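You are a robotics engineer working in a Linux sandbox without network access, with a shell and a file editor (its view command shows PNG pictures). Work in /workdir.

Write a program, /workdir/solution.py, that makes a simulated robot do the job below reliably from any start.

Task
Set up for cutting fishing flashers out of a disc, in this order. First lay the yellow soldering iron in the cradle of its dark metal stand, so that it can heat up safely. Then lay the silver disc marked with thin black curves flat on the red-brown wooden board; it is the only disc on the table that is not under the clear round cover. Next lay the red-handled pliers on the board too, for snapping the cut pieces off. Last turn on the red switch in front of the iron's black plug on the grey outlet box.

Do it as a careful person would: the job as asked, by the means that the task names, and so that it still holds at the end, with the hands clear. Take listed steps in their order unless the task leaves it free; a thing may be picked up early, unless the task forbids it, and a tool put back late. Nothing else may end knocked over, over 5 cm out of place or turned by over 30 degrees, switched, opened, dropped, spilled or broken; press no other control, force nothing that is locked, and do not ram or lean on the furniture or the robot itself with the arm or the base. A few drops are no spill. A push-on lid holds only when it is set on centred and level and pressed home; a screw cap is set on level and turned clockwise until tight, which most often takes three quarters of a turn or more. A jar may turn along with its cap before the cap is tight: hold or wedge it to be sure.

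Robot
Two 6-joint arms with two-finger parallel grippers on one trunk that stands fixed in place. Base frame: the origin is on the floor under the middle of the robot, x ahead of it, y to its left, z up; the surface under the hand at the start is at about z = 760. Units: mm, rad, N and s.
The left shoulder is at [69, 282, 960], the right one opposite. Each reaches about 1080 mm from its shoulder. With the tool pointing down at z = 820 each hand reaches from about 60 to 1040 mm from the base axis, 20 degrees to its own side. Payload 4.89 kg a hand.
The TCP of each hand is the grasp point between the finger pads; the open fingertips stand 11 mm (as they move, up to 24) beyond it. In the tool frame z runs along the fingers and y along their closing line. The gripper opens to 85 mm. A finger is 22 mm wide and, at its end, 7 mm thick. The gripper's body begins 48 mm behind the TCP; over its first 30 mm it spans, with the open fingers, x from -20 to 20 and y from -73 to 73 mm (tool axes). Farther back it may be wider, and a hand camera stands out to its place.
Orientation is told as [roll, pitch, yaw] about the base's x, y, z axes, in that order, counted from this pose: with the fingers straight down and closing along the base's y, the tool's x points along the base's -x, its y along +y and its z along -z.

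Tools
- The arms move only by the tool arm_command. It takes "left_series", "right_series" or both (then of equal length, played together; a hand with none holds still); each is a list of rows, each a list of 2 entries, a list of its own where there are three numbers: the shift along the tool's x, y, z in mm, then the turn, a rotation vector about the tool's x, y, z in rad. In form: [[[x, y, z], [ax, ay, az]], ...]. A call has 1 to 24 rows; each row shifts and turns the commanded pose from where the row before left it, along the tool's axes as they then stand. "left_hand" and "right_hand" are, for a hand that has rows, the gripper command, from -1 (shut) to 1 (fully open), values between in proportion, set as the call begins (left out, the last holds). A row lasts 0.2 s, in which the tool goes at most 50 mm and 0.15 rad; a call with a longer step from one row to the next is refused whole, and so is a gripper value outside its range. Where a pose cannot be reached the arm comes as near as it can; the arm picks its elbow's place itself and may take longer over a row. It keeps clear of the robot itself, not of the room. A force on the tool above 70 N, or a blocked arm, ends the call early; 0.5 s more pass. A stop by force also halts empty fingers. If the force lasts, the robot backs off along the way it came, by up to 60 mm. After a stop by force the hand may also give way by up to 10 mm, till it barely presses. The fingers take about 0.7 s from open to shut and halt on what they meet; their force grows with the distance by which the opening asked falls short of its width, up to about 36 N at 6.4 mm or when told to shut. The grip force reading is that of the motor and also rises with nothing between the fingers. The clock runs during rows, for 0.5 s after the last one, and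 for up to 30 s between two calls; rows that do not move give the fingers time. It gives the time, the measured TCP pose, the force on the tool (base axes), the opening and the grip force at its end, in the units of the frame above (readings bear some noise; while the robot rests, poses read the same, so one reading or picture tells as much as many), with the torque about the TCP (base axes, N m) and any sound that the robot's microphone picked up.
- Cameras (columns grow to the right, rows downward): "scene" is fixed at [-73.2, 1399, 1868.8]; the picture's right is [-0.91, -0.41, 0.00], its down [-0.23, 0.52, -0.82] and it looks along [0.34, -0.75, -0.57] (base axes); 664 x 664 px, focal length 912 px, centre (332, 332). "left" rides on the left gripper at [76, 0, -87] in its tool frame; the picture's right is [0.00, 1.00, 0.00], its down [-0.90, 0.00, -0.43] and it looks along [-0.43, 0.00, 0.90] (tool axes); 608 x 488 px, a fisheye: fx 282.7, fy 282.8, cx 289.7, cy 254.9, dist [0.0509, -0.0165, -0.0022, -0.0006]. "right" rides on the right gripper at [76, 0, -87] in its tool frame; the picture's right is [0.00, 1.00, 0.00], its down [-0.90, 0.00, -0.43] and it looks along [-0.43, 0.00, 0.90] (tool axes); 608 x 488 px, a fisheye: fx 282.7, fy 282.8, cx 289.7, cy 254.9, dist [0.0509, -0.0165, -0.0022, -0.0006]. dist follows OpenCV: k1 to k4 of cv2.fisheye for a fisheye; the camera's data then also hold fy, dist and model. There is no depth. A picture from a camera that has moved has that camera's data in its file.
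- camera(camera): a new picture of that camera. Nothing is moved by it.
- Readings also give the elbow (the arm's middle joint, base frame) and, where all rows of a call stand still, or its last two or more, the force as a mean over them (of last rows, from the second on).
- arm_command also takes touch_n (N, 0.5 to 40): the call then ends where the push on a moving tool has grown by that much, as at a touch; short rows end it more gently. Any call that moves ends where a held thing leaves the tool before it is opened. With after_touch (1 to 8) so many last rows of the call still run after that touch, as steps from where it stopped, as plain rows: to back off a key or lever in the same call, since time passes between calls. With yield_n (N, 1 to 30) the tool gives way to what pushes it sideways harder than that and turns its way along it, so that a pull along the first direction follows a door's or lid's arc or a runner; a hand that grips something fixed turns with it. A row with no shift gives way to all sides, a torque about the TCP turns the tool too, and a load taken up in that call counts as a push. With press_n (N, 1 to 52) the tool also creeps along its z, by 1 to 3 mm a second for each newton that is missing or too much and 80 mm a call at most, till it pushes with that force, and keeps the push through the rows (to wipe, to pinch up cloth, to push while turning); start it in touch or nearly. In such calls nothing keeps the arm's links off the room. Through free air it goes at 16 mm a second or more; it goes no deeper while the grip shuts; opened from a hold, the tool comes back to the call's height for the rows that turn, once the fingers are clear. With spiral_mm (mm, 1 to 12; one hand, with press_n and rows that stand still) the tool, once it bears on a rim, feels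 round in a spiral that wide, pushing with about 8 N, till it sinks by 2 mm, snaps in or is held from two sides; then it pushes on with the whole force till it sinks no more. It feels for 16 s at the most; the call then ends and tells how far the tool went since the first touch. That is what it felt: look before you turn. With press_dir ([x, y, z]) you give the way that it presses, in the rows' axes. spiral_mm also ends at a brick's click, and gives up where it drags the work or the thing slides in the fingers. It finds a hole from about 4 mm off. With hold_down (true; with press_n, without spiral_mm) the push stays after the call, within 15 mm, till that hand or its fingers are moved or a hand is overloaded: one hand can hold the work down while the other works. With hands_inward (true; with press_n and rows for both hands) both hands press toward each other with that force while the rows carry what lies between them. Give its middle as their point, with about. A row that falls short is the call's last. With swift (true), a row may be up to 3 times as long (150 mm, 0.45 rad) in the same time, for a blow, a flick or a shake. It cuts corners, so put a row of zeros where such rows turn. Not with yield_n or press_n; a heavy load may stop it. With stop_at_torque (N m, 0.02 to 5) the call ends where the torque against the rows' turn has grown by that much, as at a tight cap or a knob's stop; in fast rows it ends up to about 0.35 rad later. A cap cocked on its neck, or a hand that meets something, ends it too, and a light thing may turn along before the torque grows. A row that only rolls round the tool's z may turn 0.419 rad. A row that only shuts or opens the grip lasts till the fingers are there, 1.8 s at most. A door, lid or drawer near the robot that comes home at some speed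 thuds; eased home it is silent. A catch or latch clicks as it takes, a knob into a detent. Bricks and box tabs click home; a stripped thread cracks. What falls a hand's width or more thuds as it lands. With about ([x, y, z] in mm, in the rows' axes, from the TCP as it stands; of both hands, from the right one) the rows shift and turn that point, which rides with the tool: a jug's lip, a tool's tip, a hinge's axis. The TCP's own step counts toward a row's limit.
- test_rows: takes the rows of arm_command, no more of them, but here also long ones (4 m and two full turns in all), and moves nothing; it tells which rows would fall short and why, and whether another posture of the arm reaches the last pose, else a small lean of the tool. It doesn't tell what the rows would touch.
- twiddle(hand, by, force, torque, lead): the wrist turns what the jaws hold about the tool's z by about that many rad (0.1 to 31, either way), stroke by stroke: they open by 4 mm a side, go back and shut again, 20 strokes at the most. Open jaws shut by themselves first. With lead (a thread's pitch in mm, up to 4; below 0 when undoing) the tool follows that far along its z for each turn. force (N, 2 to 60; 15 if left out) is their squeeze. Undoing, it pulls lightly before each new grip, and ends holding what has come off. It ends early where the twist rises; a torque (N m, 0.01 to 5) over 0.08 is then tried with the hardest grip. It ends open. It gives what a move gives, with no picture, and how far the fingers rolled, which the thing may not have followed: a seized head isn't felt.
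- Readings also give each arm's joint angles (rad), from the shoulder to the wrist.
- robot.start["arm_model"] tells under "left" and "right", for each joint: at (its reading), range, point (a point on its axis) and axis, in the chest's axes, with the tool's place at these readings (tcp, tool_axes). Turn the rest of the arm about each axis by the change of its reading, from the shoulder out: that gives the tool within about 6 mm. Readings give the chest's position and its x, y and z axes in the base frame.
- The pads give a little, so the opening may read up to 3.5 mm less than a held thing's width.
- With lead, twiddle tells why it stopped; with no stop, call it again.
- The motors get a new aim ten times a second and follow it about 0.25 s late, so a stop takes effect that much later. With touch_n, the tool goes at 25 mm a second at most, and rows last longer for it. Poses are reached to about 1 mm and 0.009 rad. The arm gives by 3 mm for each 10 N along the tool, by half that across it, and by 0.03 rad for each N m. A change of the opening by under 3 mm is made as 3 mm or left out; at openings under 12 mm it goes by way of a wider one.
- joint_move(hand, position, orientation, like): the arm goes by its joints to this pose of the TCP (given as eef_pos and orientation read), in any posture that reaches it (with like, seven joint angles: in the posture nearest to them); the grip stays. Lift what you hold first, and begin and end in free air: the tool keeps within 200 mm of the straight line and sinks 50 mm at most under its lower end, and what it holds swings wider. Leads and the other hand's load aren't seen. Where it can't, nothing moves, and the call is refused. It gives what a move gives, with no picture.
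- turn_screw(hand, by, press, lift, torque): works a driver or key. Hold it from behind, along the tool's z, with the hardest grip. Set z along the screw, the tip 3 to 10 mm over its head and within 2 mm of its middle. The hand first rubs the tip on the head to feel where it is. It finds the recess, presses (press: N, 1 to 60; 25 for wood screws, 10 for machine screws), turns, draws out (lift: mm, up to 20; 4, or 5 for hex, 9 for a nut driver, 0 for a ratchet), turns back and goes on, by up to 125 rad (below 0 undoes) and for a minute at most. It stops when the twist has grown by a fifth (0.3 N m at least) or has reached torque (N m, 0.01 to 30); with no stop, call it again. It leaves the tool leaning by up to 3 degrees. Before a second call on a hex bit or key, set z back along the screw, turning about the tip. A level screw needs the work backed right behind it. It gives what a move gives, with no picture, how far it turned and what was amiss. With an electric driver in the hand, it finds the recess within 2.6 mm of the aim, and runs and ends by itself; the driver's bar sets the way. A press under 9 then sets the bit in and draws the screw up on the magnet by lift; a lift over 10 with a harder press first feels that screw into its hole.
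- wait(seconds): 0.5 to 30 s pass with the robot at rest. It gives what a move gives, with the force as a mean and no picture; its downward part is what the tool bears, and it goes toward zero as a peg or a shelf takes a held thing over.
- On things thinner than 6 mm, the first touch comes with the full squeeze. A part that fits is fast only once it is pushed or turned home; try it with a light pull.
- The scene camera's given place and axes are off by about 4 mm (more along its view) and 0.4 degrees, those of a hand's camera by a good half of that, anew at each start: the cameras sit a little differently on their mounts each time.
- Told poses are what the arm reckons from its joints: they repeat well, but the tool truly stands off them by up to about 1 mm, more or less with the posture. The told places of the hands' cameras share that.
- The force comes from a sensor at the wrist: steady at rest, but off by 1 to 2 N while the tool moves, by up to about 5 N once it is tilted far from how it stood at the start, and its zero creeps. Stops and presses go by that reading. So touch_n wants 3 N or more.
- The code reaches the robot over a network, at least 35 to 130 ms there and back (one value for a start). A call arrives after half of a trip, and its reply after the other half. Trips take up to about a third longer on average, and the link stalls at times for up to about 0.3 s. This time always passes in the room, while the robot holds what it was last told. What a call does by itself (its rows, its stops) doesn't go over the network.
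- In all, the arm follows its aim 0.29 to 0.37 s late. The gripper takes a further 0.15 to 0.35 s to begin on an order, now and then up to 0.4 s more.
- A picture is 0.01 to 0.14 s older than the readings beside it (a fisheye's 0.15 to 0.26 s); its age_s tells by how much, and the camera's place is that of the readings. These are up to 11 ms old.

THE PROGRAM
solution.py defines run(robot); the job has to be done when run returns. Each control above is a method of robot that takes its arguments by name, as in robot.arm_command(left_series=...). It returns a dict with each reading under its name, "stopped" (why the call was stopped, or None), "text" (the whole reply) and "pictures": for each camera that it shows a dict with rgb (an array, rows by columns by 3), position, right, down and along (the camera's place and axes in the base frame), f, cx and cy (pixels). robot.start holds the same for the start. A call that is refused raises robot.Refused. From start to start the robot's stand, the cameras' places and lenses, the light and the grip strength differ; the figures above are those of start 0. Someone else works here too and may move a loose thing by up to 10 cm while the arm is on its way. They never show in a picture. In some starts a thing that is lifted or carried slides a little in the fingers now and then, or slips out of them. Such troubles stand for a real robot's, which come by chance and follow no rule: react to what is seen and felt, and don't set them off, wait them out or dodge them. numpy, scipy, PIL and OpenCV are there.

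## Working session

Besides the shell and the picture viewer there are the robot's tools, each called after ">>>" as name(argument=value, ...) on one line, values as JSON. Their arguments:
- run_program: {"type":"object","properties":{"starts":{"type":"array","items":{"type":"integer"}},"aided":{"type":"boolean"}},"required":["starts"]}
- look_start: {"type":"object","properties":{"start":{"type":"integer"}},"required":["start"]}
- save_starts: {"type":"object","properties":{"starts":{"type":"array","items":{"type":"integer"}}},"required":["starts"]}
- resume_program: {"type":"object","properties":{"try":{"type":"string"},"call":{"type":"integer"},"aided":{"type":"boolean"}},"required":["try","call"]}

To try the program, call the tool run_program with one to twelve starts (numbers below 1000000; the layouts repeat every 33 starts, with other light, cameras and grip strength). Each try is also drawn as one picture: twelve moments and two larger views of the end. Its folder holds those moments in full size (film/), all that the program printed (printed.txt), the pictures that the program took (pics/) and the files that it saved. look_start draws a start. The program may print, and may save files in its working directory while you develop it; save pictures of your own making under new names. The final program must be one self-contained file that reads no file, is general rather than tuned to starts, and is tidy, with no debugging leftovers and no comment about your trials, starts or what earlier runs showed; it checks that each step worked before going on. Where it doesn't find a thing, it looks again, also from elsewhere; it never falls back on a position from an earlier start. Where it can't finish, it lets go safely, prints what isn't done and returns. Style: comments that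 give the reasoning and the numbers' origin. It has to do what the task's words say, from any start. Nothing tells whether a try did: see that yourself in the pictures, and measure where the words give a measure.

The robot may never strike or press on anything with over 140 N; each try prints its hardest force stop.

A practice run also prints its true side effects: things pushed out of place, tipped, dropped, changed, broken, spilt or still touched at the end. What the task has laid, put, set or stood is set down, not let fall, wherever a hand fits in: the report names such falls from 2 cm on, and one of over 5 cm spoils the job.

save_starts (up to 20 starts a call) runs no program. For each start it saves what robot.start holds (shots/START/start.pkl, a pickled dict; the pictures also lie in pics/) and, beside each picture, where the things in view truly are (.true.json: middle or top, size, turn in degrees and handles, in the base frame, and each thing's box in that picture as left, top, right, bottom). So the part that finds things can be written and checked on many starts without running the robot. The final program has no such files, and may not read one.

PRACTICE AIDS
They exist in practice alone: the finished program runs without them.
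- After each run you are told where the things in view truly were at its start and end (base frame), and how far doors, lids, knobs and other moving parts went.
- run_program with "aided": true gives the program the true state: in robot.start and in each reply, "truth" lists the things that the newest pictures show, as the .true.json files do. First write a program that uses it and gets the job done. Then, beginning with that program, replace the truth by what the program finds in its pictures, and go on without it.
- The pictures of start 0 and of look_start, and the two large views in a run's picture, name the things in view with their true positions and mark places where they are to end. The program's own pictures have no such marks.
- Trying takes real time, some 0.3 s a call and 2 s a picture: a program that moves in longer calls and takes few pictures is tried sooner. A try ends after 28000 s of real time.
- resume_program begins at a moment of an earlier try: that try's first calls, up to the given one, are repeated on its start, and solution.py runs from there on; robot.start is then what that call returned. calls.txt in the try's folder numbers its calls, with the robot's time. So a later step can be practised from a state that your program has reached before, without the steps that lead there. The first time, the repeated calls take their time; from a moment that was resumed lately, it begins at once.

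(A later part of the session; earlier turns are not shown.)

```bash
cd /workdir && wc -l dev/main.py && sed -n 1,330p dev/main.py
```

```text
889 dev/main.py
"""Set up the bench: iron into its stand, disc and pliers onto the board, then the iron's switch on.

Things are found by matching their outlines in the hand cameras' pictures. Each step is looked
at or felt afterwards and is repeated from a fresh look if it did not work.

A *pose* is that of a TCP: [x, y, z, roll, pitch, yaw].
A *place* is that of a thing: [x, y, z, yaw, spread]. Its own x axis points to its front end;
the spread is how far each half of a hinged thing stands open.
Units are mm, rad and N.
"""
from collections import namedtuple
from contextlib import suppress
from functools import cached_property
from itertools import product

import cv2
import numpy as np
from scipy.optimize import minimize
from scipy.spatial.transform import Rotation

# From the robot's description.
TABLE = 760.0
TOOL_DOWN = np.diag([-1.0, 1.0, -1.0])  # the tool's axes at roll = pitch = yaw = 0
CAMERA_AT = np.array([76.0, 0.0, -87.0])  # tool frame
CAMERA_AXES = np.array([[0, 1, 0], [-0.90, 0, -0.43], [-0.43, 0, 0.90]])  # right, down, along
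FULL_OPENING = 85.0
STILL = [[0, 0, 0], [0, 0, 0]]  # a row that does not move

UP = np.array([0.0, 0.0, 1.0])
CLEAR = TABLE + 160  # a TCP this high passes over the tallest thing in the work area, the plug's cord
ATTEMPTS = 6
# Camera x, y (toward the arm's own side) and pitch: the far and the near part of the arm's half
# of the table; failing those, the table's middle and its outer end.
MAIN_VIEWS = ((620, 270, -0.2), (500, 270, 0.2))
OTHER_VIEWS = ((580, 0, 0), (580, 480, 0))


class Setback(Exception):
    """This attempt at a step cannot go on; a new one may work."""


# ---------------------------------------------------------------- geometry

def heading(yaw):
    return np.array([np.cos(yaw), np.sin(yaw), 0.0])


def wrap(angle):
    return (angle + np.pi) % (2 * np.pi) - np.pi


def tool_axes(angles):
    return Rotation.from_euler("xyz", angles).as_matrix() @ TOOL_DOWN


def pose_for(point, angles, tool_point=(0, 0, 0)):
    """The pose with these angles that brings a point of the tool frame to `point`."""
    return np.r_[point - tool_axes(angles) @ tool_point, angles]


def shifted(pose, shift):
    return np.r_[pose[:3] + shift, pose[3:]]


def turned(vectors, yaw):
    return vectors @ np.array([heading(yaw), heading(yaw + np.pi / 2), UP])


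def seen_from(place, point):
    """How far a point lies ahead of a place and to its left."""
    return turned(np.r_[point[:2] - place[:2], 0], -place[3])[:2]


# ---------------------------------------------------------------- pictures

def ramp(value, zero, one):
    return np.clip((value - zero) / (one - zero), 0, 1)


class Picture:
    """A hand camera's picture as maps of colour cues, which can be read at points in the room."""

    def __init__(self, shot, opening):
        self.shot, self.opening = shot, opening
        rgb = cv2.GaussianBlur(shot["rgb"].astype(np.float32), (0, 0), 0.8) + 4  # no zeros in ratios
        # Table, floor and walls are near grey, so their median gives the camera's colour cast.
        top, low = rgb.max(axis=2), rgb.min(axis=2)
        greyish = (low > 0.65 * top) & (low > 55) & (top < 220)
        grey = np.median(rgb[greyish], axis=0) if greyish.any() else np.ones(3, np.float32)
        balanced = rgb * (grey.mean() / grey)
        r, g, b = cv2.split(balanced)
        # Red plastic and the board are equally red (0.55 on this scale); they differ in their
        # share of orange, 0.05 against 0.25.
        reddish = ramp(1 - np.maximum(g, b) / r, 0.15, 0.40)
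        orange = ramp((g - b) / np.maximum(r - b, 1), 0.10, 0.20)
        soft = cv2.GaussianBlur(balanced, (0, 0), 1.2)
        # Each cue is scaled to step by about 1 across the outline that it is meant for.
        self.cues = {
            "red": reddish * (1 - orange),
            "wood": reddish * orange,
            # Not a ratio: in sunlight the iron is almost white, with blue just 40 levels lower.
            "yellow": ramp(rgb[..., :2].min(axis=2) - rgb[..., 2], 20, 45) * ramp(g / r, 0.65, 0.78),
            "green": ramp(1 - np.maximum(r, b) / g, 0.03, 0.13),
            "dark": (1 - reddish) * np.log(grey.mean() / g) / 0.4,  # dark grey, unlike the board
            "black": -np.log(g) / 1.2,
            # The disc mirrors the ceiling: as bright as the table, but 5 % less blue.
            "olive": np.log(soft[..., 1] / soft[..., 2]) / 0.04,
        }

    def sample(self, cue, points):
        """The cue at a 2-D array of points; NaN where the camera cannot see them."""
        shot = self.shot
        local = (points - shot["position"]) @ np.array([shot["right"], shot["down"], shot["along"]]).T
        radius = np.hypot(local[..., 0], local[..., 1]) + 1e-9
        angle = np.arctan2(radius, local[..., 2])
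        scale = angle * np.polyval([*shot["dist"][::-1], 1], angle ** 2) / radius  # OpenCV's fisheye
        u = shot["cx"] + shot["f"] * scale * local[..., 0]
        v = shot["cy"] + shot["fy"] * scale * local[..., 1]
        values = cv2.remap(self.cues[cue], u.astype(np.float32), v.astype(np.float32),
                           cv2.INTER_LINEAR, borderValue=np.nan)
        # Where the line of sight passes the fingers' near side (tool x = 11, plus a margin), it
        # is free beyond their tips (z = 24) or through the gap between them, short of the palm.
        sight = local @ CAMERA_AXES
        share = (CAMERA_AT[0] - 14) / np.maximum(-sight[..., 0], 1e-9)
        y, z = np.abs(share * sight[..., 1]), share * sight[..., 2] + CAMERA_AT[2]
        behind_hand = (share < 1) & (z < 28) & ((1.3 * y > self.opening / 2) | (z < -38))
        return np.where(behind_hand | (angle > 1.05), np.nan, values)  # the image circle ends at 1.1


# ---------------------------------------------------------------- what the things look like

# An outline: points on it, and normals that point to the side with less of the cue. On a hinged
# thing it turns about x = hinge, by swing times the spread.
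Edge = namedtuple("Edge", "cue points normals hinge swing", defaults=(0, 0))
# heights: where its outline may lie; turn: after which it looks the same again (0 if round);
# enough: the least score that counts as seen; spreads: the ones to try.
Thing = namedtuple("Thing", "name edges heights turn enough spreads", defaults=((0,),))


def polygon(cue, corners, z=0.0, spacing=8.0):
    """The outline through anticlockwise corners."""
    corners = np.array(corners, float)
    points, normals = [], []
    for a, b in zip(corners, np.roll(corners, -1, axis=0)):
        length = np.linalg.norm(b - a)
        count = max(1, round(length / spacing))
        points += [[*(a + (b - a) * (k + 0.5) / count), z] for k in range(count)]
        normals += [[(b - a)[1] / length, (a - b)[0] / length, 0]] * count
    return Edge(cue, np.array(points), np.array(normals))


def profile(cue, half, **options):
    """A symmetric outline, from pairs of x and half width."""
    return polygon(cue, [(x, -y) for x, y in half] + half[::-1], **options)


def circle(cue, radius, x=0.0, z=0.0, count=24, outward=1):
    normals = np.array([heading(2 * np.pi * k / count) for k in range(count)])
    return Edge(cue, radius * normals + [x, 0, z], outward * normals)


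def part(edge, chosen):
    keep = chosen(edge.points[:, 0], edge.points[:, 1])
    return Edge(edge.cue, edge.points[keep], edge.normals[keep])


def iron_handle():
    """The yellow part's outline at the height of its axis; in front it arches over the 26 mm nut."""
    half = [(-91, 6), (-78, 11), (-55, 13.5), (16, 13.5), (18.5, 18.5), (28, 18.5)]
    edge = profile("yellow", half, spacing=5)
    x, y, z = edge.points.T
    z += (x > 27.9) * np.sqrt(np.maximum(13 ** 2 - y ** 2, 0))
    return edge


def pliers_handle(side):
    corners = [(-86, 26), (-45, 26.5), (-20, 24.7), (14, 19.5), (14, 5), (-10, 10.5), (-45, 14), (-86, 15.5)]
    return polygon("red", [(x, side * y) for x, y in corners][::-side])._replace(hinge=PLIERS_HINGE, swing=-side)


def lid_from_the_side():
    """The jar's lid as an upright rectangle across the line of sight."""
    edge = profile("green", [(-14, 25), (0, 25)], spacing=4)
    return Edge(edge.cue, edge.points[:, ::-1], edge.normals[:, ::-1])


def stand_plates():
    """The bright, 5 mm thick top edges of the stand's low rear V and high front V."""
    half = [(-60, 12, 31), (-60, 22, 39), (-60, 30, 42), (47, 13, 48), (47, 22, 54), (47, 30, 54)]
    tops = [(x, side * y, z) for side in (-1, 1) for x, y, z in half]
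    normals = np.array([[1.0, 0, 0], [-1.0, 0, 0]]).repeat(len(tops), axis=0)
    return Edge("dark", np.tile(tops, (2, 1)) - 2.5 * normals, normals)


# All sizes are measured on the things themselves, from each thing's middle.
BOARD_HALF = np.array([200.0, 150.0])
BOARD_TOP = TABLE + 12
DISC_RADIUS = 60.0
CRADLE_HEIGHT = 41.0  # of the iron's axis above the table when it lies in the stand
PLIERS_HINGE = 47.0

IRON = Thing("soldering iron", [iron_handle()], [TABLE + 22], 2 * np.pi, 0.5)
IRON_COLLAR = Thing("iron's collar", [part(iron_handle(), lambda x, y: x > 16)], [], 2 * np.pi, 0.4)
# Both halves of the base must fit, which the corner of a shadow or of a box does not achieve.
STAND_BASE = profile("dark", [(-95, 37.5), (95, 37.5)], z=6, spacing=12)
STAND = Thing("iron stand", [part(STAND_BASE, lambda x, y: y > 0), part(STAND_BASE, lambda x, y: y < 0)],
              [TABLE], np.pi, 0.65)
STAND_PLATES = STAND._replace(edges=[stand_plates()])
# The front corners are what an iron held over the stand leaves in sight.
STAND_CORNERS = STAND._replace(edges=[part(profile("dark", [(-95, 37.5), (95, 37.5)], z=6, spacing=6),
                                           lambda x, y: (x > 70) & (abs(y) > 17))], enough=0.7)
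BOARD = Thing("wooden board", [profile("wood", [(-200, 150), (200, 150)], spacing=25)], [BOARD_TOP], np.pi, 0.5)
# The loose disc lies on a jar, whose green lid shows through its clear hub; that tells it from
# the discs under the cover. Its height follows from its apparent size.
DISC = Thing("marked disc", [circle("olive", DISC_RADIUS, count=48), circle("green", 20.5)],
             TABLE + np.arange(20, 150, 20), 0, 0.55)
JAR_LID = Thing("jar under the disc", [lid_from_the_side()], [], 0, 0.5)
DISC_ON_BOARD = Thing("marked disc on the board", [circle("wood", DISC_RADIUS, count=48, outward=-1)],
                      [BOARD_TOP + 1], 0, 0.55)
PLIERS = Thing("pliers", [pliers_handle(1), pliers_handle(-1)], [TABLE + 8], 2 * np.pi, 0.45,
               spreads=(0, 0.09, 0.18, 0.27))
# Only the wanted rocker has a black plug behind it.
SWITCH = Thing("switch in front of the black plug",
               [profile("red", [(-14, 8), (14, 8)], spacing=5), circle("black", 20, x=75, z=28)],
               [TABLE + 46], 2 * np.pi, 0.52)


# ---------------------------------------------------------------- matching outlines

def laid_out(edge, place, offset=0):
    """An edge's points, `offset` out along their normals, as vectors from the thing's middle."""
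    hinge = np.array([edge.hinge, 0, 0])
    own = hinge + turned(edge.points + offset * edge.normals - hinge, edge.swing * place[4])
    return turned(own, place[3])


def agreement(steps):
    """The mean step of a cue across an outline. Up to 40 % may be hidden without loss."""
    seen = np.isfinite(steps).sum(axis=0)
    return np.nansum(np.clip(steps, -1, 1), axis=0) / np.maximum(seen, 0.6 * len(steps))


def match(picture, thing, place, gap):
    """A score for each edge, from samples up to `gap` to either side of it; 1 is perfect."""
    offsets = gap / 3 * np.array([-1, -2, -3, 1, 2, 3])[:, None, None]
    scores = []
    for edge in thing.edges:
        values = picture.sample(edge.cue, place[:3] + laid_out(edge, place, offsets))
        scores.append(agreement((values[:3] - values[3:]).ravel()))
    return np.array(scores)


def grain(thing):
    """A thing's radius and the search grid's cell, which grows with it to keep the search quick."""
    radius = max(np.hypot(*edge.points[:, :2].T).max() for edge in thing.edges)
    return radius, max(2.5, radius / 35)


def refine(picture, thing, place, free=None):
    """Moves a place to the best match near it. Gives that place and its worst edge's score."""
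    place = np.array(place, float)
    free = free or [0, 1, 3 if thing.turn else 2] + [4] * any(thing.spreads)
    unit = np.array([1, 1, 2, 0.015, 0.01])[free]  # changes that shift an outline by about 1 mm
    cell = grain(thing)[1]

    def cost(change, gap):
        trial = place.copy()
        trial[free] += change * unit
        return -match(picture, thing, trial, gap).mean()

    for gap in (3 * cell, 1.5 * cell):
        simplex = np.vstack([np.zeros(len(free)), np.eye(len(free)) * gap / 2])
        place[free] += unit * minimize(cost, simplex[0], args=(gap,), method="Nelder-Mead",
                                       options={"initial_simplex": simplex, "xatol": 0.1}).x
    return place, match(picture, thing, place, 3 * cell).min()


def refine_best(picture, thing, places, free=None):
    """The best of the fits from several places, since one fit reaches only about 3 cells far."""
    return max((refine(picture, thing, place, free) for place in places), key=lambda fit: fit[1])


def search(picture, thing, centre, span=(130, 130)):
    """The best place within `span` of `centre`, at any yaw, and its score.

    The usual span covers a thing that someone has moved by 100 mm.
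    """
    radius, cell = grain(thing)
    rows, columns = (int(2 * half / cell) for half in span)
    border = int(radius * (1 + max(thing.spreads)) / cell) + 4
    xs, ys = (middle + (np.arange(-border, count + border) - count / 2) * cell
              for middle, count in zip(centre, (rows, columns)))
    grid = np.stack(np.broadcast_arrays(xs[:, None], ys, 0.0), axis=-1)

    def edge_scores(edge, values, place):
        sides = []
        for offset in (-2, 2):
            cells = np.rint(laid_out(edge, place, offset * cell) / cell).astype(int) + border
            sides.append(np.array([values[i:i + rows, j:j + columns] for i, j, _ in cells]))
        return agreement(sides[0] - sides[1])

    found = []
    for height in thing.heights:
        maps = [picture.sample(edge.cue, grid + (height + edge.points[:, 2].mean()) * UP) for edge in thing.edges]
        # Half a step of yaw or spread moves no point by more than 2 cells.
        for yaw, spread in product(np.arange(0, thing.turn or 0.1, np.pi / 30), thing.spreads):
            place = np.array([0, 0, height, yaw, spread], float)
            scores = np.min([edge_scores(edge, values, place) for edge, values in zip(thing.edges, maps)], axis=0)
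            i, j = np.unravel_index(scores.argmax(), scores.shape)
            place[:2] = grid[i + border, j + border, :2]
            found.append((place, scores[i, j]))
    found.sort(key=lambda fit: -fit[1])
    return refine_best(picture, thing, [place for place, _ in found[:4]])


def follow(picture, thing, place):
    """Where a thing that was at `place` is now, or None. It may have been moved by 100 mm."""
    now, score = refine(picture, thing, place)
    if score < thing.enough + 0.15:  # a displaced outline can still fit in part
        elsewhere, other = search(picture, thing._replace(heights=[place[2]]), place)
        if other > score + 0.05:
            now, score = elsewhere, other
            if thing.turn == np.pi:  # keep the same end in front
                now[3] = place[3] + wrap(2 * (now[3] - place[3])) / 2
    return now if score >= thing.enough else None


# ---------------------------------------------------------------- an arm

class Arm:
```

```bash
cd /workdir && sed -n 330,620p dev/main.py
```

```text
class Arm:
    def __init__(self, robot, side):
        self.robot, self.side = robot, side
        self.sign = 1 if side == "left" else -1
        self.shoulder = np.add(robot.start["chest position"], robot.start["arm_model"][side]["point"][0])
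        self.clicks = 0
        self.read(robot.start)
        self.taken_at = None  # the pose at which the thing in the hand was gripped
        self.held_width = 0.0

    def read(self, reply):
        self.pose = self.unwound(np.r_[reply[self.side + "_eef_pos"], reply[self.side + "_orientation"]])
        self.force = np.array(reply[self.side + "_contact_force"])
        self.opening = reply[self.side + "_grip_width"]
        self.clicks += "click" in str(reply.get("heard"))

    def call(self, control, **arguments):
        try:
            return control(**arguments)
        except self.robot.Refused as refusal:
            raise Setback(f"the robot refused a call ({refusal})") from refusal

    def command(self, rows, opening=None, touch=None):
        """Plays up to 24 rows and gives the reason for a stop, if there was one."""
        options = {self.side + "_series": rows}
        if opening is not None:
            options[self.side + "_hand"] = 2 * min(opening / FULL_OPENING, 1) - 1
        if touch:
            options["touch_n"] = touch
        reply = self.call(self.robot.arm_command, **options)
        self.read(reply)
        return reply["stopped"] or ""

    @staticmethod
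    def rows(start, goal, count):
        """Rows that blend position and angles evenly."""
        poses = np.linspace(start, goal, count + 1)
        axes = [tool_axes(pose[3:]) for pose in poses]
        return [[(axes[k].T @ (poses[k + 1] - poses[k])[:3]).tolist(),
                 Rotation.from_matrix(axes[k].T @ axes[k + 1]).as_rotvec().tolist()] for k in range(count)]

    def outward(self, point):
        """The yaw of the line from the shoulder to a point."""
        return np.arctan2(point[1] - self.shoulder[1], point[0] - self.shoulder[0])

    def twist(self, pose):
        """About the last joint's angle at a pose; the arm's sideways offset adds some 0.2 rad."""
        return wrap(pose[5] - self.outward(pose) - 0.2 * self.sign)

    def unwound(self, pose):
        """The same pose with its yaw in the last joint's range, so that no move passes its end."""
        return np.r_[pose[:5], self.outward(pose) + 0.2 * self.sign + self.twist(pose)]

    def reaches(self, *poses):
        """Whether the arm can go through these poses, with some reach and twist to spare."""
        if abs(self.twist(poses[-1])) > 2.8:  # the joint ends at 3.05
            return False
        beyond = shifted(poses[-1], 10 * heading(self.outward(poses[-1])))
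        path = [self.pose, *map(self.unwound, (*poses, beyond))]
        rows = [row for a, b in zip(path, path[1:]) for row in self.rows(a, b, 4)]
        return "every row is in reach" in self.call(self.robot.test_rows, **{self.side + "_series": rows})["text"]

    def move(self, goal, step=45.0, opening=None, touch=None):
        """Goes to a pose, `step` mm a row. With `touch` it stops at that push and tells if it did."""
        goal = self.unwound(goal)
        turn = np.abs(goal[3:] - self.pose[3:]).sum()
        # Turns slow down with the step; 45 mm and 0.14 rad are just under a row's limits.
        count = max(1, int(np.ceil(max(np.linalg.norm((goal - self.pose)[:3]), turn * 45 / 0.14) / step)))
        rows = self.rows(self.pose, goal, count)
        load = np.linalg.norm(self.force)
        if not touch:
            rows.append(STILL)  # the arm and the next picture lag: let them settle
        stopped = ""
        while rows and not stopped:
            stopped, rows = self.command(rows[:24], opening, touch), rows[24:]
        # A pose out of reach raises no stop. The arm also gives 0.3 mm per N, which is no miss.
        missed = np.linalg.norm((self.pose - goal)[:3]) > 8 + 0.3 * max(load, np.linalg.norm(self.force))
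        if self.taken_at is not None and ("left the tool" in stopped or self.opening < 0.5 * self.held_width):
            raise Setback("it slipped out of the fingers")
        if touch and "as much as was asked" in stopped:
            return True
        if stopped or missed:
            raise Setback(f"the {self.side} arm did not get there ({stopped or 'out of reach'})")
        return False

    def rise(self, height, **options):
        """Straight up to that height, unless the hand is there already."""
        if self.pose[2] < height - 1:
            self.move(shifted(self.pose, (height - self.pose[2]) * UP), **options)

    def travel(self, goal, opening):
        """Takes the empty hand to a pose: up, across above the things, and down."""
        self.rise(CLEAR)
        self.move(shifted(goal, max(0, CLEAR - goal[2]) * UP), opening=opening)
        if goal[2] < CLEAR:
            self.move(goal)

    def grip(self, opening):
        self.command([STILL], opening)

    def take(self, least, most):
        """Shuts the fingers and tells whether they stopped at a width that fits the thing."""
        self.grip(0)
        if least < self.opening < most:
            self.taken_at, self.held_width = self.pose.copy(), self.opening
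        return self.taken_at is not None

    def release(self, opening):
        self.taken_at = None
        self.grip(opening)

    def set_down(self, pose, push):
        """Lowers what is held toward a pose until something bears it, and lets go."""
        # Up to 8 mm beyond the pose: more than the pictures' error and the arm's give.
        if not self.move(shifted(pose, 15 * UP), step=5, touch=push):
            if not self.move(shifted(pose, -8 * UP), step=2, touch=push):
                raise Setback("nothing was felt under it")
        self.release(self.held_width + 20)

    def recover(self):
        """After a setback: puts what is still held back where it came from, and gets clear."""
        home, self.taken_at = self.taken_at, None
        # A thing that slipped may still hang by a thinner part, so the fingers are asked.
        if home is not None and self.take(0.5, FULL_OPENING):
            with suppress(Setback):
                self.rise(home[2] + 70, step=20)
                self.move(np.r_[home[:2], self.pose[2], home[3:]], step=25)
            with suppress(Setback):
                self.move(shifted(self.pose, (home[2] - 3 - self.pose[2]) * UP), step=3, touch=4)
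            self.release(self.held_width + 25)
        fingers = tool_axes(self.pose[3:])[:, 2]
        with suppress(Setback):
            if fingers[2] > -0.7 and self.pose[2] < CLEAR:  # a level hand may have a finger under the disc
                self.move(shifted(self.pose, -60 * fingers), step=15)
            self.rise(CLEAR, step=25)

    def park(self):
        """In front of its own shoulder, high up and out of the other arm's way."""
        pose = np.array([420, 480 * self.sign, TABLE + 290, 0, 0, 0.0])
        if np.linalg.norm((pose - self.pose)[:3]) > 20:
            self.travel(pose, FULL_OPENING)

    def look(self):
        return Picture(self.call(self.robot.camera, camera=self.side)["pictures"][self.side], self.opening)

    def look_at(self, point, distance=250):
        """A picture from above a point, or slantwise from nearer the shoulder.

        Far points are always seen slantwise, which keeps the wrist from under the wall shelf.
        """
        for lean in (0, 0.25, 0.5) if point[0] < 700 else (0.25, 0.5):
            yaw = self.outward(point) if lean else 0
            eye = point[:3] + distance * (UP - np.tan(lean + 0.08) * heading(yaw))
            pose = pose_for(eye, (0, -lean, yaw), CAMERA_AT)
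            if self.reaches(pose):
                self.travel(pose, FULL_OPENING)
                return self.look()
        raise Setback(f"the {self.side} arm cannot get a view of {np.round(point[:2])}")

    def survey(self, views):
        """Wide pictures from 440 mm above the table."""
        pictures = []
        for x, y, pitch in views:
            self.travel(pose_for([x, y * self.sign, TABLE + 440], (0, pitch, 0), CAMERA_AT), FULL_OPENING)
            pictures.append(self.look())
        return pictures

    @cached_property
    def overview(self):
        return self.survey(MAIN_VIEWS)


# ---------------------------------------------------------------- the job

# A way to grip a thing. poses: alternatives, the best first; opening: on the way down;
# widths: between which the shut fingers have to stop.
Grip = namedtuple("Grip", "poses opening widths")


class Bench:
    def __init__(self, robot):
        self.left, self.right = Arm(robot, "left"), Arm(robot, "right")
        self.last_seen = {}  # where each thing was last seen in this run
        self.laid = set()  # the things that have been set down where they belong
        self.switched = False

    def use(self, arm):
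        """Gives this arm the room over the table."""
        (self.right if arm is self.left else self.left).park()
        return arm

    def guesses(self, arm, thing):
        """Rough places for a thing: where it last was, then from ever more pictures."""
        if thing.name in self.last_seen:
            yield self.last_seen[thing.name]
        # The work lies between the table's front edge and the board's back edge; behind that are
        # the fan and other tall things.
        back = 1000 if thing is BOARD else self.last_seen[BOARD.name][0] + BOARD_HALF[1]
        for views in (None, OTHER_VIEWS, MAIN_VIEWS):
            fits = []
            for picture in arm.survey(views) if views else arm.overview:
                y = picture.shot["position"][1]
                fits.append(search(picture, thing, ((250 + back) / 2, y), ((back - 250) / 2, 420)))
            for place, score in sorted(fits, key=lambda fit: -fit[1]):
                if score > 0.7 * thing.enough:  # from afar things are blurred and partly hidden
                    yield place

    def locate(self, arm, thing):
        """Finds a thing and gives its place and the picture from close by that confirmed it."""
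        for guess in self.guesses(arm, thing):
            for _ in range(2):  # once more if the thing turns out to lie at the side of the view
                picture = arm.look_at(guess, 420 if thing is BOARD else 250)
                place, score = search(picture, thing, guess)
                if score < thing.enough:
                    break
                if np.linalg.norm((place - guess)[:2]) < 40:
                    self.last_seen[thing.name] = place
                    return place, picture
                guess = place
        raise Setback(f"the {thing.name} could not be found")

    def on_board(self, point, margin=0.0):
        return np.all(np.abs(seen_from(self.last_seen[BOARD.name], point)) < BOARD_HALF - margin)

    def resting(self, picture, thing, place):
        """The place again, at the height of what the thing lies on."""
        height = thing.heights[0]
        if thing is IRON and np.all(np.abs(seen_from(self.last_seen[STAND.name], place)) < (95, 30)):
            height = TABLE + CRADLE_HEIGHT
        elif self.on_board(place):
            height += BOARD_TOP - TABLE
        return refine(picture, thing, np.r_[place[:2], height, place[3:]])[0]

    def pick(self, arm, thing, grips):
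        """Grips a lying thing from above and gives its place.

        `grips` lists the grips that suit a place, the best first. Since the thing may be moved at
        any time, it is looked at from just above and again between the open fingers, and the way
        down ends at the first touch.
        """
        self.laid.discard(thing.name)
        place, blocked = None, 0
        for tries in range(10):
            if place is None:
                place, picture = self.locate(arm, thing)
                place = self.resting(picture, thing, place)
            choice = blocked % len(grips(place))
            poses, opening, widths = grips(place)[choice]
            goal = next((pose for pose in poses if arm.reaches(shifted(pose, 70 * UP), pose)), None)
            if goal is None:
                raise Setback(f"the {thing.name} lies out of reach")
            if np.linalg.norm((goal - arm.pose)[:2]) < 25 and abs(wrap(goal[5] - arm.pose[5])) < 0.3:
                arm.move(shifted(goal, 70 * UP), opening=opening)
            else:
                arm.travel(shifted(goal, 70 * UP), opening)
            place, stayed = self.still_there(arm, thing, place, (8, 4))
            if not stayed:
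                continue
            goal = min(grips(place)[choice].poses, key=lambda pose: abs(wrap(pose[5] - arm.pose[5])))
            touched = arm.move(goal, step=5, touch=4)
            if touched:  # closing fingers reach 6 mm farther down
                arm.move(shifted(arm.pose, 6 * UP))
            now, stayed = self.still_there(arm, thing, place, (12, 6))
            # From this close, a thing that is propped up on something looks moved time after time.
            # Then the width alone has to tell.
            if stayed or tries > 2:
                if arm.pose[2] < goal[2] + 14 and arm.take(*widths):
                    return now if stayed else place
                blocked += touched  # something lies in a finger's way: try the next grip
            place = now
            arm.grip(opening)
            arm.rise(goal[2] + 70, step=20)
        raise Setback(f"the {thing.name} could not be gripped")

    def still_there(self, arm, thing, place, tolerance):
        """A new look: the thing's place or None, and whether it is within tolerance of the old one."""
        picture = arm.look()
        now = follow(picture, thing, place)
        if now is None:
            return None, False
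        now = self.last_seen[thing.name] = self.resting(picture, thing, now)
        return now, np.all(np.abs(seen_from(place, now)) < tolerance) and np.all(np.abs(wrap(now - place)[3:]) < 0.12)

    # ---- the iron

    def find_stand(self):
        """The stand's place, with the high narrow V that takes the hot shaft in front."""
        place, picture = self.locate(self.left, STAND)
        ends = [place, place + [0, 0, 0, np.pi, 0]]
        return max(ends, key=lambda end: match(picture, STAND_PLATES, end, 4)[0])
```

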